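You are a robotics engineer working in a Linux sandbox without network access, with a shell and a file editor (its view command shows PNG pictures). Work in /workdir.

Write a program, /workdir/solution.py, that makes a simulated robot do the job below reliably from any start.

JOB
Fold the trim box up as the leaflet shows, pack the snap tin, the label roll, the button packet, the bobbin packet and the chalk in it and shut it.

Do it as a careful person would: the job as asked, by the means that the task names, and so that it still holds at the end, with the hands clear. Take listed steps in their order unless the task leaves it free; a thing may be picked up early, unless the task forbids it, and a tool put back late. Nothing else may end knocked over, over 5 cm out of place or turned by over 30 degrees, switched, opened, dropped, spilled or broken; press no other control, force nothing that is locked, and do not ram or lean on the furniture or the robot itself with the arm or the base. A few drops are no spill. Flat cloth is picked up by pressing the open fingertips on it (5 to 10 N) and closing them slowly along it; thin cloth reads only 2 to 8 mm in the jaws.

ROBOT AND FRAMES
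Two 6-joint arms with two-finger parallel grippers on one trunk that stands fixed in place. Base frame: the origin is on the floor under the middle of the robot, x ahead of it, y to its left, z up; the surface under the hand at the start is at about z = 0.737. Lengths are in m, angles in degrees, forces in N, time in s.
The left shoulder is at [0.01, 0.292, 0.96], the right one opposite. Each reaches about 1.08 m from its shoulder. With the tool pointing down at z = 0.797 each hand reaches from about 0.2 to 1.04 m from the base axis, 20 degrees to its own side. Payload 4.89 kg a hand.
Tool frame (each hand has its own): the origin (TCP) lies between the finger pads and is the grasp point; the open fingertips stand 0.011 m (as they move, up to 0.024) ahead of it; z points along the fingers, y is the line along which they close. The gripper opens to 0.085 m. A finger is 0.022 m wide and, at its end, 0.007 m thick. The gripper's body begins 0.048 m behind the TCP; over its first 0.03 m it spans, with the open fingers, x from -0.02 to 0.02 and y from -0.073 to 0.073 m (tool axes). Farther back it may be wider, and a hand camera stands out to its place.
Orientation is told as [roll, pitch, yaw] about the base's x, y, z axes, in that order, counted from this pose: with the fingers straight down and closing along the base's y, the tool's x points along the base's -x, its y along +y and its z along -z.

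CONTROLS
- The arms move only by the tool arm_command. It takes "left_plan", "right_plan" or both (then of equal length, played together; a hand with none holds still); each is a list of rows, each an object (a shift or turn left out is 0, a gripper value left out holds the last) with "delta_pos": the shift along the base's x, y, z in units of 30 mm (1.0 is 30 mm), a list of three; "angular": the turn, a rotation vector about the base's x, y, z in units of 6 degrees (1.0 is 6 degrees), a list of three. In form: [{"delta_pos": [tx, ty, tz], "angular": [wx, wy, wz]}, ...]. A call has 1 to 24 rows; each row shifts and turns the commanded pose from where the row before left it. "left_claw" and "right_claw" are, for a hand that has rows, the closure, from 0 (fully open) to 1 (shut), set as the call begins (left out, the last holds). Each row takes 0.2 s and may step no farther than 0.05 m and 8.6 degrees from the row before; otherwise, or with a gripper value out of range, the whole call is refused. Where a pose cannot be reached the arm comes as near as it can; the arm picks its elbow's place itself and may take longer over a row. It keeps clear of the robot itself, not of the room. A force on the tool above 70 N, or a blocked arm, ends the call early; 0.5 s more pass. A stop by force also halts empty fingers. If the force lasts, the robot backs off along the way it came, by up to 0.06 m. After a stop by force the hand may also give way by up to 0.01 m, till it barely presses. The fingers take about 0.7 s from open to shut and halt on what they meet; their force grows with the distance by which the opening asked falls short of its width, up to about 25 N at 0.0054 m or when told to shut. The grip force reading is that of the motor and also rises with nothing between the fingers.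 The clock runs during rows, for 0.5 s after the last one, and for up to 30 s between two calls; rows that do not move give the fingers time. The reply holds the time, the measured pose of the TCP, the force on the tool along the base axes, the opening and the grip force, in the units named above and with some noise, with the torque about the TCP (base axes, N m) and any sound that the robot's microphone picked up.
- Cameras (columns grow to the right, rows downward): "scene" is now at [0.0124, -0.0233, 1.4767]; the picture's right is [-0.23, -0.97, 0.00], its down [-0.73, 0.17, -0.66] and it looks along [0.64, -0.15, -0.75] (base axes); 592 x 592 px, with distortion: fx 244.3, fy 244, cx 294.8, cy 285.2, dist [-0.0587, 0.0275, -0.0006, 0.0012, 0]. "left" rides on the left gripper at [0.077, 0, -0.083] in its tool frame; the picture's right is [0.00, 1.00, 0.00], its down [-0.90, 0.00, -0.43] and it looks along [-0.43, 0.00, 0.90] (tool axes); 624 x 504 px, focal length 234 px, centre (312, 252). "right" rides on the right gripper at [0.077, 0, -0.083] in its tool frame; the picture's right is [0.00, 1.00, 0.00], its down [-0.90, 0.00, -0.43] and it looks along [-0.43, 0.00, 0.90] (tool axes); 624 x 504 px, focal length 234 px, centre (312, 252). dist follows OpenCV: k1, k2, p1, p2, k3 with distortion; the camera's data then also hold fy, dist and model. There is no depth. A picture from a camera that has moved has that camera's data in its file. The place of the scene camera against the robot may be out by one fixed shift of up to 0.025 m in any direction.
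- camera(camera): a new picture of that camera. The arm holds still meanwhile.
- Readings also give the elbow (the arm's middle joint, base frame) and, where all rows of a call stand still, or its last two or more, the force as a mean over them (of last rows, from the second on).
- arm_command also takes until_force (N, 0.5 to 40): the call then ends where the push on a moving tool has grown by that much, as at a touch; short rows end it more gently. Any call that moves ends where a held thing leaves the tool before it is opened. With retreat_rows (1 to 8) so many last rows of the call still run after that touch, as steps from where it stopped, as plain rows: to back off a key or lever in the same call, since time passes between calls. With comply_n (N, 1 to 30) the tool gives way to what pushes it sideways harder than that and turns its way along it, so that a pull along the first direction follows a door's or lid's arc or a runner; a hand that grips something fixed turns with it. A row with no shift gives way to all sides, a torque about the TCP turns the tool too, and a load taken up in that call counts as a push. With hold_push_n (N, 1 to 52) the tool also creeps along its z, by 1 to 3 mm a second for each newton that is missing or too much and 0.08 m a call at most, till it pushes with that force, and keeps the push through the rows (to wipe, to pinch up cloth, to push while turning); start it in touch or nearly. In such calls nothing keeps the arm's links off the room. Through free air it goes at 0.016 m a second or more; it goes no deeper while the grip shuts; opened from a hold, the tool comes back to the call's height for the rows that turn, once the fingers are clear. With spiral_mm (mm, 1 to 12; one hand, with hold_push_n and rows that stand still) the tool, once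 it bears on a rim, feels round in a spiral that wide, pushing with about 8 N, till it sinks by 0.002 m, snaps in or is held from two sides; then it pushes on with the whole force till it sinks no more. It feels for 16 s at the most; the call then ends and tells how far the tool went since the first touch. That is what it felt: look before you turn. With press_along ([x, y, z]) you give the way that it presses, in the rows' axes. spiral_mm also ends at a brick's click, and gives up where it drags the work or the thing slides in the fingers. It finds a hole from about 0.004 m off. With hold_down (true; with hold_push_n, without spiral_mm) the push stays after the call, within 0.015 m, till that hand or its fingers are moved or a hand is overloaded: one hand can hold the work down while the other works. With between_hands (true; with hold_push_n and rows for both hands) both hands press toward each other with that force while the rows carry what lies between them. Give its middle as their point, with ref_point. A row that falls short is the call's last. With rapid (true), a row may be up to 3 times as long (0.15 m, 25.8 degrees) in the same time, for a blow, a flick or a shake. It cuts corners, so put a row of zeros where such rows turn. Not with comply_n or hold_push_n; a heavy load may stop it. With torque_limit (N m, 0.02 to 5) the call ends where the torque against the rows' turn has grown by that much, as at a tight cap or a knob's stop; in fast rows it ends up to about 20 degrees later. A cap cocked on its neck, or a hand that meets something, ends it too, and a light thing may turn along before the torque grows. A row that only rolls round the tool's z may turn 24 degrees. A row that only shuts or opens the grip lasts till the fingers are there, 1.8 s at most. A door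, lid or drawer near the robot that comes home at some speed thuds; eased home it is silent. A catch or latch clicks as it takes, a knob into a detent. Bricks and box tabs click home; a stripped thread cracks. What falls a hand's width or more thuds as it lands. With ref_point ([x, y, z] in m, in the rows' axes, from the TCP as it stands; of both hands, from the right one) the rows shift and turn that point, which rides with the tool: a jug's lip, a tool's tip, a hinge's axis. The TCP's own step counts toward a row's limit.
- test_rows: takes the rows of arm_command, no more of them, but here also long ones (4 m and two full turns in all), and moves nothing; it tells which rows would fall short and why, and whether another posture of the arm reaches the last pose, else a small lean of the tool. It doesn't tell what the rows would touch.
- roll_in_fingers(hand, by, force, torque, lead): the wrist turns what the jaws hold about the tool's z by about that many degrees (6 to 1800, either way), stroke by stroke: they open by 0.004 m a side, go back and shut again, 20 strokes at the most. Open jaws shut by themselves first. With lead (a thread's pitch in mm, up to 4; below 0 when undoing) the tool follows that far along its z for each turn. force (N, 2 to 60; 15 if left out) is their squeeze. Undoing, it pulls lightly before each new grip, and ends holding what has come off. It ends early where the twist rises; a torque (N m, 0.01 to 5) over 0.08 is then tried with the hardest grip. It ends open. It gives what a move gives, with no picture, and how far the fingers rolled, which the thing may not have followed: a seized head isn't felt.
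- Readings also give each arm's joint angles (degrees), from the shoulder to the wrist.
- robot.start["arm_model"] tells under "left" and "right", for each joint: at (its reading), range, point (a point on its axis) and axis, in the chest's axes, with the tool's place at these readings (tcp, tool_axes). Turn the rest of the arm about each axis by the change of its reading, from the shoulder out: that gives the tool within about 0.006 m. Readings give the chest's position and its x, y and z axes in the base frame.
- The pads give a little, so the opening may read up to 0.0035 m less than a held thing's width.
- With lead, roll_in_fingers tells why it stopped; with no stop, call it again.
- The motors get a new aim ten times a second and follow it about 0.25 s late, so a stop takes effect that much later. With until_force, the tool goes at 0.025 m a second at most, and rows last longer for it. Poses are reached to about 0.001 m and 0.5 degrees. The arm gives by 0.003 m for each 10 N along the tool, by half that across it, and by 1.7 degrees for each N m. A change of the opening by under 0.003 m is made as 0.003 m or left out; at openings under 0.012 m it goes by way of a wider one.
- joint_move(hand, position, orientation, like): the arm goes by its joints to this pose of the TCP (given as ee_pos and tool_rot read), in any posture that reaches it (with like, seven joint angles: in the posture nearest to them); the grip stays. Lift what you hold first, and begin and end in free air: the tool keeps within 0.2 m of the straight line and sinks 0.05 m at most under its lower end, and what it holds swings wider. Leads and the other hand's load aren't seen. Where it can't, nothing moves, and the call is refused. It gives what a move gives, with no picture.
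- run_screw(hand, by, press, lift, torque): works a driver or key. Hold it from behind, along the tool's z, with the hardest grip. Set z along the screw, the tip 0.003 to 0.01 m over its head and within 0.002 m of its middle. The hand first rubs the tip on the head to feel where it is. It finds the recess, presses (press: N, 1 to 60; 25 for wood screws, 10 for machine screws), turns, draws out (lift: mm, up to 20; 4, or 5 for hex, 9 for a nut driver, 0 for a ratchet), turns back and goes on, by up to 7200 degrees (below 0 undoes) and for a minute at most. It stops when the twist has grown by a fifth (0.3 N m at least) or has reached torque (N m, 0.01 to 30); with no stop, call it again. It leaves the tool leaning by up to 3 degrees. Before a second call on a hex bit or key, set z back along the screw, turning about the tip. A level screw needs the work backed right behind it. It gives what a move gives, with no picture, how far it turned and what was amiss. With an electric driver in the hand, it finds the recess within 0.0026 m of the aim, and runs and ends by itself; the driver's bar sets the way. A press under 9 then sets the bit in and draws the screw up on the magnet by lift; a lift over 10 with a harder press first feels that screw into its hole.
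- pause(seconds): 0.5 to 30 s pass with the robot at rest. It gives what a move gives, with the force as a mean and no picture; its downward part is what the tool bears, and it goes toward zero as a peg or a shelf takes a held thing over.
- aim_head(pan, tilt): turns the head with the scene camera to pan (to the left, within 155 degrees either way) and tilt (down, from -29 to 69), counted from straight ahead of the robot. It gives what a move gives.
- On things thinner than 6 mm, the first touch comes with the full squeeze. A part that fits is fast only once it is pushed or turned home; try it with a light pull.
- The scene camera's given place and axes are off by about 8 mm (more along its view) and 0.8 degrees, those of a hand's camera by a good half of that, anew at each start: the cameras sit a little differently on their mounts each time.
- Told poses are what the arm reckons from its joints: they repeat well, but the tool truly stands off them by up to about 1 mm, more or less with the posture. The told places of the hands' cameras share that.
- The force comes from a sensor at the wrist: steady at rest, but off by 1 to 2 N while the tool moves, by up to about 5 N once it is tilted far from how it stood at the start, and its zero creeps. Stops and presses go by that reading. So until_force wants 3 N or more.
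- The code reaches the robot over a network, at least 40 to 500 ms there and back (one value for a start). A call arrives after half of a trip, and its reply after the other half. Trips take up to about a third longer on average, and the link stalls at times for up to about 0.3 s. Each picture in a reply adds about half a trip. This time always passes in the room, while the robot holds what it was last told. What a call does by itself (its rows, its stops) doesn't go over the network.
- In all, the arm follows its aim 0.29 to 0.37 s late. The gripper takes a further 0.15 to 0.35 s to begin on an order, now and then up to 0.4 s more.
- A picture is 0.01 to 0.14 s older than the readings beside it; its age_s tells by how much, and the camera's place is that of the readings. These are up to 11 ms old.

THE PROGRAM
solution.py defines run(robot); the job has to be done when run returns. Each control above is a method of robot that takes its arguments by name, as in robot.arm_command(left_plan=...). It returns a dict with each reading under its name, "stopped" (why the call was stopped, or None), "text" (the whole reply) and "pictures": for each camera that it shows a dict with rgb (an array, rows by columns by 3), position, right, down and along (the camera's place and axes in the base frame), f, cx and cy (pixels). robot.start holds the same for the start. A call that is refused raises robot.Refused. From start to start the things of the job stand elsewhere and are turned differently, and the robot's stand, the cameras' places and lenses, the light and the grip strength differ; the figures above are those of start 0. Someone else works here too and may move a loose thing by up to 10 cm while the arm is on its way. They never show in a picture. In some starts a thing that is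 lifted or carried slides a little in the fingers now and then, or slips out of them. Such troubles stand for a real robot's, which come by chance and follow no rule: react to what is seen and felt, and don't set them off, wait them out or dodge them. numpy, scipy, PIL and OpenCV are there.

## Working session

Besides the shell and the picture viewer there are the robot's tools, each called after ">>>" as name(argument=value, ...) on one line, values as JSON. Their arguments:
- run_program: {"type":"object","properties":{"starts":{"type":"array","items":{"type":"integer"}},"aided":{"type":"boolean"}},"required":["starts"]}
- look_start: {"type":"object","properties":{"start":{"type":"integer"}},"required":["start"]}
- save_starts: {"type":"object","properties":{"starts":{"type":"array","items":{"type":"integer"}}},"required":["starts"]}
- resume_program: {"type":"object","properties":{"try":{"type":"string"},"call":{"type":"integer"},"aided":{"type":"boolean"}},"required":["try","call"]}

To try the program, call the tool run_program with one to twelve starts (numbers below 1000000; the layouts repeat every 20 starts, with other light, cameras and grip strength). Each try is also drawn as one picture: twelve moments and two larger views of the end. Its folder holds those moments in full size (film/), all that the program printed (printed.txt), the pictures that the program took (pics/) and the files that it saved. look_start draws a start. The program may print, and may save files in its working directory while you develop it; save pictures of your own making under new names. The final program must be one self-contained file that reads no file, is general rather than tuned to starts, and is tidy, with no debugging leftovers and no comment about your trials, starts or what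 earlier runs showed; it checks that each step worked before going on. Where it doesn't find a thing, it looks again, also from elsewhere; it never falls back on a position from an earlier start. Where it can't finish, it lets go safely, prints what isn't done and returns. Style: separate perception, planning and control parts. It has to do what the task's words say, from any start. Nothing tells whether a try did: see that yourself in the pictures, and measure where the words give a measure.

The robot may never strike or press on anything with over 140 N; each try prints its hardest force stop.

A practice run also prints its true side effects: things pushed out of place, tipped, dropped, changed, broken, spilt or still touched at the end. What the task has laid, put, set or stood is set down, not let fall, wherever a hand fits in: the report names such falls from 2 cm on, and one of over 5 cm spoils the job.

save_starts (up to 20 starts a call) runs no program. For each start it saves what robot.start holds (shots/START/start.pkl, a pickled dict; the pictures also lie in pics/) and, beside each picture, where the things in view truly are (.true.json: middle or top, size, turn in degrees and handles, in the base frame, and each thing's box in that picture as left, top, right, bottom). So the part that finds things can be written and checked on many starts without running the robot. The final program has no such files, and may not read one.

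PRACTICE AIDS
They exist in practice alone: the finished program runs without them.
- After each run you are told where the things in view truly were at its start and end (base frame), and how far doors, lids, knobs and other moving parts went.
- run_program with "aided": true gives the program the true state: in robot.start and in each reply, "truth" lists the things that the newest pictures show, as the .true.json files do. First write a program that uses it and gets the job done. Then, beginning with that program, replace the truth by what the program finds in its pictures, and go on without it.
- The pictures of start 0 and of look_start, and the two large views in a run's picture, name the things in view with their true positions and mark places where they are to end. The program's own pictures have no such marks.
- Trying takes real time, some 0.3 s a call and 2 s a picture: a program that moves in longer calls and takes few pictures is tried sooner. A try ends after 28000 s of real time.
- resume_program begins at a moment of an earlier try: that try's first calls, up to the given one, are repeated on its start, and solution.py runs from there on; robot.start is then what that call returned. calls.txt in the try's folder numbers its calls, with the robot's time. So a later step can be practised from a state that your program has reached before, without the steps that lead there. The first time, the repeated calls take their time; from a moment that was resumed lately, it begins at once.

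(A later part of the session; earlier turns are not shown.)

```bash
cd /workdir && cat src/2c_see.py src/3_plan.py src/4_control.py
```

```text
def search_angle(views, box, name, angles):
    """The crease angle at which the drawn box covers the most card and the least table."""
    def agreement(angle):
        faces = list(Box(box, **{name: angle}).faces())
        covered = sum((fill(view.rgb.shape[:2], map(view.project, faces))
                       * (view.masks["card"] - view.masks["table"])).sum() for view in views)
        return covered - abs(angle - box[name])

    return float(max([box[name], *angles], key=agreement))


def ear_angle(view, box, name):
    """An ear's angle from the dark and light flutes along its top edge, and how clear these are."""
    outline = vec(*PANELS[name].outline)
    x = outline[np.argmax(abs(outline[:, 0])), 0]
    edge = PANELS[name].crease + np.arange(8, 40)[:, None] * PANELS[name].outward + vec(x, 0, CARD / 2)
    panels = np.full(len(edge), list(PANELS).index(name))
    angles = np.arange(-45, 135.0)
    pixels = np.array([view.project(Box(box, **{name: angle}).place(panels, edge)) for angle in angles])
    light = np.log(view.rgb.mean(-1) + 8)
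    flutes = np.max([np.median(abs(np.diff(sample(light, pixels + (u, v)))), axis=1)
                     for u in (-1, 0, 1) for v in (-1, 0, 1)], axis=0)
    return angles[np.argmax(flutes)], flutes.max() / np.median(flutes)


# ======================================================================================= planning

FROM_FRONT, FROM_LID = 90, -90     # spins that put the hand's camera on that side of the box
GRIP_HEIGHT = 5.0                  # of the fingertips above a thing's underside
BLANK_MIDDLE, BLANK_HALF = vec(0, 74), vec(139.5, 263)

# Each thing's x, y and spin in the box; packed in this order, the fingers have room at every place.
SLOTS = dict(zip(KINDS, [(-5, 50, 71), (-55, 22, 8), (-36, -39, 90), (45, 7, 0), (32, -42, 90)]))

# The poses of the job that are hardest to reach for the hand at the front and the hand at the lid.
FAR_POSES = (
    [(vec(104, -30, 0), tool(FROM_FRONT)), (vec(127, -120, 13), tool(0, 30)), (vec(45, 50, 120), tool())],
    [(vec(127, 245, 20), tool(FROM_LID)), (vec(127, 120, 13), tool(0, -30)), (vec(45, -45, 120), tool()),
     (vec(0, 150, 215), tool(0, 37))],
)


class Grasp(namedtuple("Grasp", "hand tip axes width")):
    """A fingertip pose in the base frame at which a hand holds a thing across the given width."""

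    def hover(self):
        return self.tip - 105 * self.axes[:, 2], self.axes

    def slack(self):
        return min(self.hand.arm.slack(self.tip + lift * Z, self.axes) for lift in (0, 105))


def rectangle_gap(points, middle, half):
    beyond = abs(points[..., :2] - middle) - half
    return norm(np.maximum(beyond, 0)) + np.minimum(beyond.max(-1), 0)


def blank_gap(box, points):
    """How far points lie outside the rectangle round the flat blank."""
    return rectangle_gap(box.frame.from_base(points), BLANK_MIDDLE, BLANK_HALF)


def gripper_gap(points, tip, axes, opening):
    """The least distance from the points to the gripper; negative where one lies inside it."""
    x, y, z = ((points - tip) @ axes).T
    half = opening / 2
    ahead = np.interp(-z, (45, 55, 85, 100, 145, 165), (FINGER, 20, 39, 98, 98, 45))
    behind = np.interp(-z, (45, 55, 85, 95, 155, 165), (FINGER, 20, 39, 58, 58, 45))
    aside = np.interp(-z, (0, 6, 45, 80, 105, 125), (half + 7, half + 12, half + 30, 76, 76, 45))
    return np.max([x - ahead, -x - behind, abs(y) - aside, z], axis=0).min(initial=99)


def load_gap(points, tip, axes, kind):
    """The least distance from the points to a thing held by its width."""
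    local = (points - tip) @ axes
    half = vec(kind.length, kind.width) / 2
    beside = norm(local[:, :2]) - half[0] if kind.round else rectangle_gap(local, 0, half)
    return np.maximum(beside, tip[2] - GRIP_HEIGHT - points[:, 2]).min(initial=99)


def box_points(box):
    """Points on the raised parts of the box."""
    panels, points, _ = OUTLINE
    lid = vec(*[(x, HALF_LENGTH + WALL + y, 0) for x in range(-75, 76, 25) for y in range(10, 160, 15)])
    points = np.vstack([points, lid]) + CARD / 2 * Z
    points = box.place(np.r_[panels, np.full(len(lid), list(PANELS).index("lid"))], points)
    return points[points[:, 2] > box["z"] + 12]


def work_room(box, arms, table):
    """The arms' spare reach, and the blank's distance from the table's edge and from clutter."""
    frame = box.frame
    reach = min(arm.slack(*frame.pose_to_base(*pose)) for arm, poses in zip(arms, FAR_POSES) for pose in poses)
    outline = frame.to_base(vec(*[(x, y, 0) for x in (-140, 140) for y in range(-140, 300, 60)]))
    return vec(reach, table.edge_gap(outline).min(), table.clutter_gap(outline).min())


def workable(box, arms, table):
    return (work_room(box, arms, table) > (18, 12, 52)).all() and abs(wrap(box["yaw"], 180)) < 14


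def free_of_work(points, box, goal):
    """By how much things lying at the points stay clear of the box's way and of the folding."""
    gap = blank_gap(goal, points) - 68
    for part in np.linspace(0, 0.8, 5):
        between = Box(box, **{key: box[key] + part * (goal[key] - box[key]) for key in ("x", "y", "yaw")})
        gap = np.minimum(gap, blank_gap(between, points) - 42)
    return gap


def choose_work_pose(box, things, arms, table):
    """Where the box should lie for folding: within reach, with room, and with little to shift."""
    square = box["yaw"] - wrap(box["yaw"], 180)
    places = vec(*[thing.place for thing in things]).reshape(-1, 3)

    def cost(goal):
        lack = np.maximum((60, 55, 95) - work_room(goal, arms, table), 0)
        return ((lack ** 2).sum() / 12 + 12 * (free_of_work(places, box, goal) < 0).sum()
                + 2 * abs(goal["yaw"] - square) + 0.1 * norm(goal.frame.origin - box.frame.origin))

    return min((Box(box, x=x, y=y, yaw=square + yaw) for x in range(560, 790, 12)
                for y in range(-100, 101, 25) for yaw in (-8, -4, 0, 4, 8)), key=cost)


def grasps_of(thing, hands, leans):
    """All reachable grasps of a thing, leaning about the closing line by each of `leans`."""
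    kind = thing.kind
    for spin in range(-120, 121, 15) if kind.round else wrap(thing.yaw + np.arange(0, 360, 90)):
        width = kind.width if abs(wrap(spin - thing.yaw, 180)) < 45 else kind.length
        for hand in hands:
            for lean in leans:
                grasp = Grasp(hand, thing.place + (GRIP_HEIGHT + 5 * abs(sind(lean))) * Z,
                              tool(spin) @ turn(lean * Y), width)
                if abs(spin) < 126 and grasp.slack() > 8:
                    yield grasp


def choose_grasp(grasps, obstacles):
    """The grasp with enough room and the least lean and stretch, and the room that it has."""
    def rated(grasp):
        gap = gripper_gap(obstacles, grasp.tip, grasp.axes, min(grasp.width + 20, OPEN))
        lean = np.degrees(np.arccos(min(-grasp.axes[2, 2], 1)))
        return (4 * min(gap, 15) + min(grasp.slack(), 200) / 10 - lean - grasp.width / 3
                - abs(spin_of(grasp.axes)) / 20), grasp, gap

    return max(map(rated, grasps), key=lambda option: option[0], default=(0, None, -np.inf))[1:]


def choose_spot(grasp, others, box, goal, table):
    """The grasp shifted to the nearest roomy place on the table that is out of the way."""
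    spots = np.insert(GRID[::3, ::3].reshape(-1, 2), 2, grasp.tip[2], axis=1)
    room = np.min([free_of_work(spots, box, goal) - 15, table.edge_gap(spots) - 100,
                   table.clutter_gap(spots) - 110, 850 - norm((spots - grasp.hand.arm.points[0])[:, :2]),
                   *[norm(spots - other.place) - 110 for other in others]], axis=0)
    return grasp._replace(tip=spots[np.argmin(norm(spots - grasp.tip) - 12 * np.minimum(room, 0))])


def choose_slot(kind, grasp, box, packed):
    """The grasp shifted to the thing's place in the box, or to other room there if that is taken."""
    frame, (x, y, spin) = box.frame, SLOTS[kind]
    obstacles = np.vstack([box_points(box), *[thing.surface() for thing in packed]])

    def rated(place, angle):
        tip, axes = frame.pose_to_base(place, tool(angle))
        slot = grasp._replace(tip=tip, axes=axes)
        if abs(spin_of(axes)) > 125 or slot.slack() < 5:
            return -np.inf, slot
        gap = min(gripper_gap(obstacles, tip, axes, kind.width) + 1, load_gap(obstacles, tip, axes, kind), 5)
        return (gap - min(norm(place[:2] - (x, y)) / 3 + abs(wrap(angle - spin, 180)) / 10, 4)
                - abs(spin_of(axes) - spin_of(grasp.axes)) / 500), slot

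    def best(places, z, angles):
        return max((rated(vec(*place, z), angle) for place in places for angle in angles),
                   key=lambda option: option[0])

    floor = CARD + GRIP_HEIGHT
    anywhere = [(u, v) for u in range(-60, 61, 8) for v in range(-54, 59, 8)]
    nearby = [(x + u, y + v) for u in range(-4, 5, 2) for v in range(-4, 5, 2)]
    for option in ((nearby, floor, (spin, spin + 180)), (anywhere, floor, range(-90, 91, 45)),
                   (anywhere, floor + 24, (-90, 0, 90))):
        rating, slot = best(*option)
        if rating > -4:
            return slot
    return None


def choose_route(start, goal, obstacles, frame, table, load=None):
    """Waypoints from one fingertip pose to above another, as low as is safe and over the table."""
    (x0, y0, _), (x1, y1, _) = frame.from_base(start[0]), frame.from_base(goal[0])
    detours = [[], [(min(x0, x1, 100), y0), (min(x0, x1, 100), y1)]]
    if load:
        detours += [[(x0, y), (lane, y), (lane, y1)] for lane in (-160, 205) for y in (y0, max(y0, 360))]
    routes = []
    for lift in (38, 70, 130, 200, 270) if load else (90, 170, 270):
        level = frame.origin[2] + lift
        first, last = ((vec(*tip[:2], max(tip[2], level)), axes) for tip, axes in (start, goal))
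        for detour in detours:
            middle = [(frame.to_base(vec(*via, lift)), start[1]) for via in detour]
            if len(detour) == 3:
                middle[1:] = [frame.pose_to_base(vec(*via, lift), tool()) for via in detour[1:]]
            way = unwound([first, *middle, last])
            length = norm(np.diff([tip for tip, _ in way], axis=0)).sum()
            routes.append((lift + length / 10 + (200 if min(table.edge_gap(vec(
                *[tip for tip, _ in way]))) < 5 and load else 0), way))

    def gap(way):
        opening = load.width if load else OPEN
        return min(min(gripper_gap(obstacles, *pose, opening), load_gap(obstacles, *pose, load) if load else 99)
                   for pose in poses_along(way))

    ways = [way for _, way in sorted(routes, key=lambda route: route[0])]
    return next((way for way in ways if gap(way) > 7), None) or max(ways, key=gap)


def unwound(way):
    """The way with halts added so that the wrist spins through its middle, not past its stop."""
    result = way[:1]
    for (tip, axes), (next_tip, next_axes) in zip(way, way[1:]):
        if abs(spin_of(axes) - spin_of(next_axes)) > 150:
            result.append(((tip + next_tip) / 2, tool((spin_of(axes) + spin_of(next_axes)) / 2)))
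        result.append((next_tip, next_axes))
    return result


def poses_along(way):
    for (tip, axes), (next_tip, next_axes) in zip(way, way[1:]):
        rotvec = turn_between(axes, next_axes)
        for part in np.linspace(0, 1, 2 + int(max(norm(next_tip - tip) / 25, norm(rotvec) / 15))):
            yield tip + part * (next_tip - tip), turn(part * rotvec) @ axes


# ======================================================================================== control

class Interrupted(Exception):
    """Something did not go as expected; the step can be tried again after a new look."""


class Unfinished(Exception):
    """The job cannot be carried on."""


class Hand:
    """One arm, commanded by the pose of its fingertips in the rig's working frame."""

    def __init__(self, rig, name):
        self.rig, self.name = rig, name
        self.arm = Arm(rig.robot.start["arm_model"][name], rig.robot.start["chest position"])
        self.opening = self.width
        self.sent = self.measured()

    def reading(self, key):
        return np.array(self.rig.reply[f"{self.name}_{key}"], float)

    def measured(self):
        """The pose of the TCP in the base frame."""
        axes = Rotation.from_euler("xyz", self.reading("tool_rot"), degrees=True).as_matrix()
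        return self.reading("ee_pos") * 1000, axes @ tool()

    def tip_pose(self, tcp, axes):
        return self.rig.frame.pose_from_base(tcp + axes[:, 2] * finger_reach(self.opening), axes)

    def tcp_pose(self, tip, axes):
        tip, axes = self.rig.frame.pose_to_base(tip, axes)
        return tip - axes[:, 2] * finger_reach(self.opening), axes

    @property
    def width(self):
        return float(self.reading("gripper_width")) * 1000

    @property
    def tip(self):
        return self.tip_pose(*self.measured())[0]

    @property
    def aim(self):
        return self.tip_pose(*self.sent)[0]

    @property
    def axes(self):
        return self.tip_pose(*self.sent)[1]

    @property
    def push(self):
        """The force that the hand puts on what it touches."""
        return -self.reading("wrist_force") @ self.rig.frame.axes

    def give(self, push):
        """How far beyond a contact the hand has to aim to push with this force."""
        axes = self.rig.frame.axes
        return axes.T @ self.arm.compliance(self.reading("joint angles")) @ axes @ push

    def go(self, *way, opening=None, **options):
        openings = {} if opening is None else {self: opening}
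        return self.rig.move({self: way}, openings, **options)

    def grip(self, opening):
        """Move only the fingers."""
        self.opening = opening
        self.go(*[self.aim] * 4, opening=opening)

    def rise(self, z):
        """Ease off whatever the hand presses on and go straight up to at least this height."""
        for _ in range(4):
            try:
                tip = self.tip
                if tip[2] < z - 10 or norm(self.push) > 6:
                    self.go(tip + 3 * Z, vec(*tip[:2], max(z, tip[2] + 20)), step=30)
                return
            except Interrupted:
                continue


class Rig:
    """Both arms. Turns fingertip waypoints into rows and keeps track of the commanded poses."""

    ROWS_PER_CALL = 24

    def __init__(self, robot):
        self.robot, self.reply = robot, robot.start
        self.frame = Frame((0, 0, 0))
        self.hands = self.left, self.right = Hand(self, "left"), Hand(self, "right")
        self.clicks = 0

    def take(self, reply):
        self.reply = reply
        self.clicks += str(reply.get("heard")).count("click")

    def wait(self, seconds):
        self.take(self.robot.pause(seconds=seconds))

    def settle(self, *hands):
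        """Let hands in free air come to rest, and reckon on from where they are."""
        self.wait(0.6)
        for hand in hands:
            log_sync(hand)  #DEV
            hand.sent = hand.measured()

    def move(self, ways, openings=None, step=40.0, **options):
        """Move hands together through waypoints: points or (point, axes). False at a touch."""
        openings = dict(openings or {})
        for hand, opening in openings.items():
            hand.opening = opening
        poses = self.interpolate(ways, step)
        check_rows(self, poses)  #DEV
        for first in range(0, max(map(len, poses.values())), self.ROWS_PER_CALL):
            call = dict(options)
            for hand in ways:
                call[f"{hand.name}_plan"] = rows = []
                for tcp, axes in poses[hand][first:first + self.ROWS_PER_CALL]:
                    rows.append({"delta_pos": ((tcp - hand.sent[0]) / 30).tolist(),
                                 "angular": (turn_between(hand.sent[1], axes) / 6).tolist()})
                    hand.sent = tcp, axes
                if hand in openings:
                    call[f"{hand.name}_claw"] = float(np.clip(1 - openings.pop(hand) / OPEN, 0, 1))
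            self.take(self.robot.arm_command(**call))
            check_reply(self, ways)  #DEV
            if self.reply["stopped"]:
                for hand in self.hands:
                    if hand in ways or norm(hand.push) < 8:
                        hand.sent = hand.measured()
                if "as was asked" in self.reply["stopped"]:
                    return False
                raise Interrupted(self.reply["stopped"])
        return True

    @staticmethod
    def interpolate(ways, step, step_angle=8.0):
        """The TCP poses, row by row, that take all hands through their waypoints in step."""
        poses = {hand: [] for hand in ways}
        now = {hand: (hand.aim, hand.axes) for hand in ways}
        for index in range(max(map(len, ways.values()))):
            legs, rows = {}, 1
            for hand, way in ways.items():
                goal = way[min(index, len(way) - 1)]
                tip, axes = now[hand]
                now[hand] = goal if isinstance(goal, tuple) else (goal, axes)
                shift, rotvec = now[hand][0] - tip, turn_between(axes, now[hand][1])
                legs[hand] = tip, axes, shift, rotvec
                rows = max(rows, int(max(norm(shift) / step, norm(rotvec) / step_angle) + 0.999))
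            for hand, (tip, axes, shift, rotvec) in legs.items():
                poses[hand] += [hand.tcp_pose(tip + part * shift, turn(part * rotvec) @ axes)
                                for part in np.arange(1, rows + 1) / rows]
        return poses
```

```bash
cd /workdir && cat src/5_skills.py src/dev.py
```

```text
# ========================================================================================= skills

class Crease(namedtuple("Crease", "point inward length")):
    """A crease lying on the table, the way that its panel folds, and the panel's length."""

    @classmethod
    def of(cls, name, along, length):
        panel = PANELS[name]
        return cls(panel.crease + along * abs(np.cross(panel.outward, Z)), -panel.outward, length)

    def at(self, out, z):
        return self.point - out * self.inward + z * Z

    def face(self, angle, radius):
        """A point on the panel's outer face."""
        return self.at(radius * cosd(angle) + CARD / 2 * sind(angle),
                       radius * sind(angle) + CARD / 2 * (1 - cosd(angle)))

    def radial(self, angle):
        return cosd(angle) * self.inward - sind(angle) * Z

    def onward(self, angle):
        return sind(angle) * self.inward + cosd(angle) * Z


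def pad_offset(axes, inward):
    """From the middle between the open fingertips to the pad of the outer one."""
    return -OPEN / 2 * axes[:, 1] * np.sign(axes[:, 1] @ inward)


def hold_down(hand, point, axes, force):
    """Press the shut fingers on a point of the card."""
    tip = point + FINGER * abs(axes[2, 0]) * Z
    hand.go(*unwound([(hand.aim, hand.axes), (vec(*tip[:2], 90), axes)])[1:], tip + 25 * Z, opening=0)
    hand.go(tip, tip + hand.give(-force * Z), step=7)
    say('hold', hand, only='')  #DEV
    if hand.push[2] > -force / 3 or abs(hand.tip[2] - tip[2]) > 8:
        raise Interrupted("the card is not under the holding hand")


def prise_up(hand, crease, spin, top, grip=14.0, moment=260.0):
    """Lift a panel that lies flat by pushing a pad against its cut edge and following the arc."""
    length = crease.length
    axes = turn(3.5 * np.cross(crease.inward, Z)) @ tool(spin)
    pad = pad_offset(axes, crease.inward)

    def at(out, z):
        return crease.at(out, z) - pad

    def on_edge(angle, radial, onward=None):
        onward = min(angle / 18, 1) * moment / length if onward is None else onward
        return (at(edge - length * (1 - cosd(angle)), floor + length * sind(angle))
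                + hand.give(radial * crease.radial(angle) + onward * crease.onward(angle)))

    hand.go((at(length + 5, 75), axes), at(length + 5, 30), at(length + 5, 18), at(length + 5, 6), opening=OPEN)
    zero = hand.push
    hand.go(at(length + 5, 0), at(length + 5, 0) + hand.give(-5 * Z), step=6)
    floor = (hand.tip + pad)[2]
    if floor > 2.2:
        raise Interrupted("the finger is not on the table")
    edge = length
    for _ in range(4):
        hand.go(at(edge + 4, floor), on_edge(0, 0, -2), on_edge(0, grip, -2), on_edge(0, grip, -2), step=5)
        edge = (crease.point - hand.tip - pad) @ crease.inward
        log('  edge %.1f floor %.1f' % (edge - length, floor), hand.push - zero)  #DEV
        if (hand.push - zero) @ crease.inward < 2.5:
            break
        radial, angle = grip, 0.0
        for height in (0, 1.5, 4, *np.linspace(8, length * sind(top), 5)):
            if norm(hand.push - zero) < 2.5:
                break
            radial += np.clip(0.8 * (grip - (hand.push - zero) @ crease.radial(angle)), -3, 5)
            before, angle = angle, np.degrees(np.arcsin(height / length))
            hand.go(*[on_edge(part, radial, None if height else -2) for part in ((before + angle) / 2, angle)])
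        held = norm(hand.push - zero) > 0.7 * moment / length
        if not held: log('  POPPED at %.0f' % angle)  #DEV
        hand.go(at(edge + 4, max((hand.tip + pad)[2] - 5, floor + 2)), at(edge + 4, floor + 2))
        if held:
            return
    raise Interrupted("the card's edge slips off the pad")


def fold_over(hand, crease, top, moment=220.0, dwell=0, lean=0):
    """Push a prised panel up with the pad of the open gripper and bend it on to `top`."""
    length, radius = crease.length, crease.length - 9
    pad = pad_offset(hand.axes, crease.inward)
    hand.go(*[crease.at(length * cosd(angle), max(length * sind(angle) - 7, 0)) - pad
              + hand.give(radial * crease.radial(angle) + onward / length * crease.onward(angle))
              for angle, radial, onward in ((10, 0, 0), (11, 5.6, 160), (20, 5.6, 260), (30, 4.2, 260),
                                            (40, 1.4, 260), (50, 0, 260))])
    if lean:
        axes = turn(lean * np.cross(crease.inward, Z)) @ hand.axes
        touch, pad = hand.aim + pad, pad_offset(axes, crease.inward)
        hand.go((touch - pad, axes))

    def on_face(angle, load=0.0):
        return crease.face(angle, radius) - pad + hand.give(load / radius * crease.onward(angle))

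    hand.go(crease.at(0.3 * length, radius) - pad, *[on_face(angle, 220) for angle in range(90, top, 15)],
            on_face(top, moment), step=12)
    say('over', hand, only='')  #DEV
    if dwell:
        hand.rig.wait(dwell)
    hand.go(*map(on_face, range(top - 20, 89, -20)), on_face(90) - 3 * crease.inward,
            crease.at(length / 2, radius) - pad, crease.at(length / 2, 75) - pad, step=20)


def press_crease(hand, crease, spin, top):
    """Bend a standing panel far over with the shut fingers, and give the crease time to set."""
    radius = crease.length - 9

    def on_face(angle, force=0.0):
        return (crease.face(angle, radius) - np.interp(angle, (90, 130), (13, 7)) * crease.inward
                + hand.give(force * crease.onward(angle)))

    hand.go((crease.at(crease.length, 75), tool(spin)), crease.at(crease.length, radius - 2), opening=0, step=15)
    hand.go(on_face(90), on_face(110), on_face(130, 4), on_face(145, 6), on_face(top, 8), step=10)
    say('crease', hand, only='')  #DEV
    hand.rig.wait(10)
    hand.go(on_face(130), on_face(100), on_face(80), on_face(80) + 45 * Z, step=15)


def sweep_ear(hand, side, end, top):
    """Swing an ear inward about its upright crease with the shut fingers."""
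    def behind(angle, z=13.0, radius=38.0):
        off = CARD / 2 + FINGER * abs(cosd(angle)) + 6 * abs(sind(angle))
        return vec(side * (93 - radius * sind(angle) + off * cosd(angle)),
                   end * (EAR_ROOT + radius * cosd(angle) + off * sind(angle)), z)

    hand.go((behind(-38, 75), tool(0, -30 * end)), behind(-38, 45), behind(-38, 28), behind(-38), opening=0)
    hand.go(*map(behind, np.linspace(-20, top, 10)), *[behind(top)] * 3)
    say('ear', hand, only='')  #DEV
    hand.go(*map(behind, np.linspace(top, 55, 5)[1:]), behind(55, 75))


def roll_wall(hand):
    """Raise the prised inner wall and the front wall, and bend the inner wall down over the ears."""
    def behind(wall, inner, radius, lap, force):
        y = HALF_LENGTH + WALL * cosd(wall) + radius * cosd(inner) + CARD / 2 * sind(inner) + FINGER
        z = WALL * sind(wall) + radius * sind(inner) + CARD / 2 * (1 - cosd(inner)) - lap
        return vec(0, -y, max(z, 1.2)) + hand.give(vec(0, *force))

    hand.go(hand.aim + 40 * Z, vec(0, -205, 60), (vec(0, -205, 35), tool(FROM_FRONT)), opening=0)
    hand.go(vec(0, -205, 2), step=12)
    hand.go(behind(1, 10, 51.5, 7, (4, 0)), behind(4, 22, 51.5, 7, (6, 0)), behind(6, 35, 51.5, 7, (8, -1)),
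            behind(6, 50, 51, 7, (8, -3)), step=6)
    say('A1', hand, only='')  #DEV
    hand.go(behind(6, 70, 50, 7, (6, -3)), behind(4, 90, 43, 0, (6, -3)),
            *[behind(wall, inner, 42, 0, (3 * sind(inner), 3 * cosd(inner)))
              for wall, inner in ((35, 105), (60, 125), (75, 145), (80, 160), (82, 170), (82, 180))], step=8)
    say('B', hand, only='')  #DEV
    y = hand.aim[1]
    for ahead, z in ((2, 46), (4, 42), (5, 36), (4, 28)):
        hand.go(vec(0, y + ahead, z), step=5)
        say('down', hand, only='')  #DEV
        if hand.push[2] < -42:
            raise Interrupted("the inner wall does not bend down")


def push_wall_home(hand, holder):
    """Push the inner wall's foot against the ears, with the holding hand pushing back."""
    def before(angle, z, force, lift=2.0):
        return (vec(0, -80.5 + 38 * sind(angle) + CARD / 2 * cosd(angle) + FINGER, z)
                + hand.give(vec(0, -force, lift)))

    hand.go(vec(0, -52, 24), (vec(0, -49, 12), tool(FROM_FRONT, -7)), before(24, 12, 4, 0), step=5)
    rest = holder.aim
    for angle, z, force in ((23, 12.5, 12), (21, 13.5, 20), (17, 15, 22), (12, 16, 22), (6, 17, 20),
                            (2, 17, 18), (0, 16, 18), (0, 13, 25)):
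        hand.rig.move({hand: [before(angle, z, force)], holder: [rest + holder.give(0.7 * force * Y)]}, step=3)
    say('in', hand, holder, only='')  #DEV
    hand.rig.move({hand: [vec(0, -50, 14)], holder: [rest]}, step=8)
    hand.go((vec(0, -50, 70), tool(FROM_FRONT)))


def press_on(hand, point, forces):
    """Press straight down on a point with each of the forces in turn."""
    hand.go(point + 20 * Z)
    hand.go(point, step=7)
    for force in forces:
        hand.go(point + hand.give(-force * Z), step=3)
        say('press', hand, only='')  #DEV
    hand.rise(point[2] + 30)


def upward(angle):
    """The direction of a panel of the lid's chain that has swung up by this angle."""
    return vec(0, cosd(angle), sind(angle))


def on_lid(back, lid, radius):
    return vec(0, HALF_LENGTH, CARD / 2) + WALL * upward(back) + radius * upward(back + lid)


def on_flap(back, lid, flap, radius):
    return on_lid(back, lid, LID) + radius * upward(back + lid + flap)


def behind_lid(hand, back, lid, radius, lean, force=0.0):
    """The pose in which a corner of the shut fingers pushes on the lid's outer face."""
    outward = upward(back + lid - 90)
    tip = on_lid(back, lid, radius) + CARD / 2 * outward + FINGER * upward(-lean)
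    return tip - hand.give(force * outward), tool(FROM_LID, -lean)


def lift_lid(hand, box):
    """Pinch the flap and lift the lid by it, so that the back wall's crease sets part way."""
    def pinch(back, lid, flap, radius=18.0):
        return on_flap(back, lid, flap, radius), tool(0, back + lid + flap - 90)

    start = box["back"], box["lid"], box["flap"] + 8
    hand.go(pinch(*start, 65), opening=34)
    hand.go(pinch(*start), step=15)
    hand.grip(0)
    say('pinch w%.1f' % hand.width, hand, only='')  #DEV
    hand.go(*[pinch(back, min(back, 10), 58) for back in (10, 20, 30, 42, 54, 64) if back > start[0]], step=12)
    say('lifted w%.1f' % hand.width, hand, only='')  #DEV
    hand.rig.wait(4)
    hand.go(pinch(54, 7, 56), pinch(42, 3, 56), pinch(30, 0, 56), step=15)
    hand.grip(30)
    hand.go(pinch(30, 0, 56, 75))


def reach_under_lid(hand, slope):
    """Bring the shut fingers from behind to the outer face of the lid, which rests at this slope."""
    tip, axes = behind_lid(hand, max(slope - 9, 17), 0, 125, 50)
    behind = vec(0, on_lid(slope, 0, LID)[1] + 45, tip[2])
    hand.go((vec(0, behind[1] + 10, hand.aim[2]), tool(FROM_LID, -20)), (behind + 40 * Z, axes), behind, opening=0)
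    hand.go((tip, axes), step=20)


def shut_lid(front, rear, slope):
    """Swing the lid over, tuck its flap in behind the front wall and press it down."""
    def on_tuck(gape, flap, radius):
        face = on_flap(90, 90 - gape, flap, radius) + CARD / 2 * upward(90 - gape + flap)
        return face - FINGER * upward(20), tool(FROM_FRONT, 20)

    def at_hinge(lid, lean, force):
        return behind_lid(rear, 90.5, lid, 32, lean, force)

    reach_under_lid(rear, slope)
    rear.go(behind_lid(rear, 60, 0, 125, 45), behind_lid(rear, 78, 2, 125, 40), behind_lid(rear, 80, 2, 32, 40),
            step=15)
    for lid, lean in ((10, 35), (34, 22), (55, 12)):
        rear.go(at_hinge(lid, lean, 8), step=5)
        say('push', front, rear, only='')  #DEV
    front.go(front.aim + 16 * Z, front.aim + 18 * Z, front.aim + vec(0, -70, 25), step=20)
    rear.go(at_hinge(66, 10, 6), step=4)
    say('push', rear, only='')  #DEV
    front.go(vec(0, -145, 130), (vec(0, -100, 135), tool(FROM_FRONT, 20)), on_tuck(26, 45, 30), step=15)
    front.go(on_tuck(24, 65, 28), on_tuck(24, 85, 24), on_tuck(24, 108, 20), step=3)
    say('tuck', front, rear, only='')  #DEV
    for gape in (19, 14, 10):
        front.rig.move({front: [on_tuck(gape, 106, 20)], rear: [at_hinge(90 - gape, 10, 12)]}, step=4)
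        say('down', front, rear, only='')  #DEV
    front.go(front.aim - 25 * Y, step=6)
    rear.go(at_hinge(90, 10, 15), step=3)
    say('shut', rear, only='')  #DEV
    front.go(vec(0, -115, 90), (vec(0, -60, 90), tool(FROM_FRONT)), vec(0, -60, 68), step=20)
    front.go(vec(0, -60, RIM - 4), step=4)
    say('shut', front, rear, only='')  #DEV
    front.rig.wait(10)



# ---------------------------------------------------------------- development aids
import time, pickle
np.set_printoptions(precision=1,suppress=True,linewidth=200)
LOG=open('log.txt','w')
DEV={'n':0,'truth':{},'t':0}
def log(*a): print(DEV['n'],*a,file=LOG,flush=True)
class Spy:
    def __init__(s,r):
        s.r=r; s.start=dict(r.start); s.Refused=r.Refused; s.note(r.start)
        s.start.setdefault('arm_model',MODEL)
    def note(s,o):
        if 'truth' in o: DEV['truth']={t['name']:t for t in o['truth']}
        DEV['t']=o.get('time_s',DEV['t'])
    def __getattr__(s,k):
        def f(**kw):
            DEV['n']+=1; o=getattr(s.r,k)(**kw); s.note(o)
            if k=='camera' and 'truth' in o: pickle.dump(DEV['truth'],open('truth_%03d.pkl'%DEV['n'],'wb'))
            if o.get('heard'): log('   heard',o['heard'])
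            return o
        return f
def _fk(a,q):
    R=np.eye(3); t=np.zeros(3); P=[];A=[]
    for an,p,ax in zip(q-a.angles,a.points,a.axes):
        P.append(R@p+t);A.append(R@ax); R=R@turn(an*ax); t=P[-1]-R@p
    return np.array(P)
def _links(a,tcp,R):
    z=R[:,2]; c=tcp-z*a.hand-a.points[0]
    pan=np.arctan2(c[1],c[0])-np.arcsin(a.offset/norm(c[:2])); u=vec(np.cos(pan),np.sin(pan),0); n=np.cross(Z,u)
    l=np.cross(z,n); l/=norm(l); P5=c+a.points[0]; P4=P5-a.wrist*l; P3=P4-n*np.sign(a.offset)*127
    d=P3-a.points[0]; d=d-n*(d@n); D=min(norm(d),816); e=d/norm(d); x=(D*D+425**2-392**2)/(2*D)
    return P5,P4,P3,a.points[0]+e*x+np.cross(e,n)*np.sqrt(425**2-x*x)
def dev_spheres(h,p,R):
    t=finger_reach(h.opening); y=h.opening/2
    L=[(x,sg*(y+4),t-d,6) for sg in(-1,1) for x in(-6,6) for d in (5,15)]+[(0,sg*a,d,r) for sg in(-1,1) for a,d,r in((y+10,t-30,13),(y+16,t-48,18),(y*.6+32,-45,19),(y*.3+46,-64,19))]
    L+=[(0,0,-d,39) for d in (80,100,120,140,170,200)]+[(0,0,-240,45),(0,0,-265,42),(78,0,-95,21),(55,0,-115,12),(-40,0,-100,21),(-40,0,-115,21)]
    L=np.array(L,float); C=np.c_[p+L[:,:3]@R.T,L[:,3]]; P5,P4,P3,P2=_links(h.arm,p,R)
    for a,b,r,n in ((P3,P4,44,4),(P2,P3,45,8),(P4,P5,42,3)): C=np.r_[C,np.c_[np.linspace(a,b,n),np.full(n,r)]]
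    return C
def check_rows(rig,poses):
    N=max(map(len,poses.values())); g=[]; sl=999
    for i in range(N):
        S=[dev_spheres(h,*(poses[h][i] if h in poses else h.measured())) for h in rig.hands]
        g.append((norm(S[0][:,None,:3]-S[1][None,:,:3])-S[0][:,3:]-S[1][:,3]).min())
        for h in poses: p,R=poses[h][i]; sl=min(sl,h.arm.slack(p+R[:,2]*finger_reach(OPEN/2),R))
    if min(g)<12: log('   NEAR row',np.argmin(g),'of',N,'%.0f'%min(g))
    if sl<8: log('   REACH %.0f'%sl)
def check_reply(rig,ways):
    for h in ways:
        if norm(h.push)<5 and norm(h.tip-h.aim)>7 and not rig.reply['stopped']: log('   DESYNC',h.name,h.tip-h.aim,rig.reply['text'][:200].split('time_s')[0])
    if rig.reply['stopped']: log('   STOP',rig.reply['stopped'][:110],*[h.push for h in ways])
def log_sync(h):
    if norm(h.tip-h.aim)>1.8: log('   sync',h.name,h.tip-h.aim,h.push)
def true_angles(only=None):
    o=''
    for n,t in DEV['truth'].items():
        k=''.join(w[0] for w in n.split()[2:])
        if 'moves' in t and abs(t['now'])>=0.5 and (only is None or k in only.split()): o+=' %s=%.0f'%(k,t['now'])
    return o
def true_pose(T=None):
    T=DEV['truth'] if T is None else T
    if 'trim box' not in T: return None
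    b=T['trim box']; c=np.array(b['centre']); yaw=b['yaw']
    piv={'left side':(-91.5,0),'right side':(91.5,0),'front wall':(0,-86.5),'back wall':(0,86.5)}
    flat=lambda n:abs(T.get('trim box '+n,{'now':9})['now'])<2
    if flat('front wall'): piv['wall top']=(0,-134.5)
    if flat('back wall'):
        piv['lid']=(0,134.5)
        if flat('lid'): piv.update({'lid flap':(0,297.6),'left lid wing':(-87,216.4),'right lid wing':(87,216.4)})
    A=[(0,0)];B=[c[:2]*1000]
    for n,p in piv.items():
        if 'trim box '+n in T: A.append(p);B.append(np.array(T['trim box '+n]['pivot'][:2])*1000)
    A=np.array(A,float);B=np.array(B)
    if len(A)>2:
        a=(A-A.mean(0))@[1,1j];q=(B-B.mean(0))@[1,1j]
        yaw=float(np.clip(yaw+np.degrees(np.angle((q*a.conj()).sum()*np.exp(-1j*np.radians(yaw)))),yaw-.5,yaw+.5))
    c2=(B-A@turn(yaw*Z)[:2,:2].T).mean(0)
    return vec(*c2,(b['foot_top_z'][0]+b['foot_top_z'][1]+c[2])*1000/3-1.5,yaw)
def say(tag,*hs,only=None):
    log(tag,*['%s p%s f%s'%(h.name[0],h.tip,h.push) for h in hs],true_angles(only))
MODEL={'left': {'at': [17.85, 11.66, 0.0, 98.06, 109.7, 90.01, 17.86], 'range': [[-170.0, 170.0], [-95.0, 112.0], [0.0, 0.0], [2.0, 164.0], [-66.0, 273.0], [-170.0, 170.0], [-175.0, 175.0]], 'point': [[0.06, 0.42, 0.0], [0.0177, 0.2886, 0.0], [0.0177, 0.2886, 0.0], [0.1396, 0.387, 0.4162], [0.4908, 0.2739, 0.284], [0.4519, 0.153, 0.284], [0.5471, 0.1224, 0.184]], 'axis': [[0.0, 0.0, -1.0], [0.3066, 0.9518, 0.0], [0.0, 0.0, 0.0], [0.3066, 0.9518, 0.0], [-0.3066, -0.9518, 0.0], [0.9518, -0.3066, -0.0003], [0.0003, -0.0002, 1.0]], 'slides': [False, False, False, False, False, False, False], 'tcp': [0.547, 0.1224, 0.0419], 'tool_axes': [[-1.0, 0.0, 0.0003], [0.0, 1.0, 0.0002], [-0.0003, 0.0002, -1.0]]}, 'right': {'at': [-4.79, -4.46, 0.0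, 106.72, 102.26, 89.99, -4.79], 'range': [[-170.0, 170.0], [-95.0, 112.0], [0.0, 0.0], [2.0, 164.0], [-66.0, 273.0], [-170.0, 170.0], [-175.0, 175.0]], 'point': [[0.06, -0.42, 0.0], [0.0715, -0.2825, 0.0], [0.0715, -0.2825, 0.0], [0.0276, -0.4103, 0.4237], [0.4094, -0.4423, 0.3405], [0.42, -0.3157, 0.3405], [0.5196, -0.3241, 0.2405]], 'axis': [[0.0, 0.0, 1.0], [0.0836, 0.9965, 0.0], [0.0, 0.0, 0.0], [0.0836, 0.9965, 0.0], [-0.0836, -0.9965, 0.0], [-0.9965, 0.0836, -0.0001], [0.0001, 0.0001, -1.0]], 'slides': [False, False, False, False, False, False, False], 'tcp': [0.5196, -0.3241, 0.0984], 'tool_axes': [[-1.0, 0.0001, -0.0001], [0.0001, 1.0, 0.0001], [0.0001, 0.0001, -1.0]]}}
TN={'front':'front wall','top':'wall top','inner':'inner wall','back':'back wall','lid':'lid','flap':'lid flap'}
def true_angle(box,name,T=None):
    T=DEV['truth'] if T is None else T
    if name in TN: n=TN[name]
    else:
        a,b=name.split(' ',1); n=('left' if (a=='near')==(box.frame.side>0) else 'right')+' '+b.replace('wing','lid wing')
    return T.get('trim box '+n,{}).get('now')
def log_box(box):
    p=true_pose(); o=''
    for n in CREASES:
        t=true_angle(box,n); last=DEV.setdefault('ang',{}).get(n,(0,0))
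        if abs(box[n]-last[0])>2.5 or (t is not None and abs(t-last[1])>1.5):
            o+=' %s=%.0f/%s'%(''.join(w[0] for w in n.split()) if ' ' in n else n,box[n],'?' if t is None else '%.0f'%t); DEV['ang'][n]=(box[n],last[1] if t is None else t)
    log('  box %.0f %.0f %.1f'%(box['x'],box['y'],box['yaw']),'' if p is None else 'err%s'%wrap(vec(box['x'],box['y'],box['z'],box['yaw'])-p),o)
def log_things(found,tracking):
    o=[]
    for k,g in found.items():
        T=DEV['truth'].get(k.name)
        o.append('%s:%s'%(k.name[:6],'NONE' if g is None else g.place[:2].round() if T is None else '%.0f,%.0f,%.0f%s'%(*(g.place-1000*np.array(T['centre']))[:2],0 if k.round else wrap(g.yaw-T['yaw'],180),' TILT%d'%T['tilt'] if T['tilt']>2 else '')))
    log('  things',*o)
def dev_save(job,steps):
    p=job.place; job.rig.wait(.5)
    pickle.dump(dict(n=DEV['n'],left=len(steps),box=dict(p.box),mounts=p.mounts,things=[(k.name,t.place,t.yaw) for k,t in p.things.items()],table={k:v.astype('f2') if k!='clutter' else v.astype('f4') for k,v in p.table.__dict__.items()},clicks=job.rig.clicks),open('state_%d.pkl'%(10-len(steps)),'wb'))
STATE=None; UPTO=99
def dev_steps(job,steps):
    steps=steps[:UPTO]
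    if STATE is None: return steps
    import base64,zlib
    S=pickle.loads(zlib.decompress(base64.b64decode(STATE))); p=job.place; DEV['n']=S['n']
    p.mounts=S['mounts']; p.believe(Box(S['box'])); K={k.name:k for k in KINDS}; p.things={K[n]:Thing(K[n],a,b) for n,a,b in S['things']}
    p.table=Table.__new__(Table); p.table.__dict__.update({k:v.astype(float) for k,v in S['table'].items()}); job.rig.clicks=S['clicks']
    return steps[10-S['left']:]
def dev_end(job):
    if not DEV['truth']: return
    job.place.park(*job.rig.hands); job.rig.wait(10); job.place.view('scene'); p=true_pose(); f=Frame(p[:3],p[3]) if p is not None else job.place.box.frame
    log('END t=%.0f cpu=%.0f'%(DEV['t'],time.process_time()),true_angles())
```

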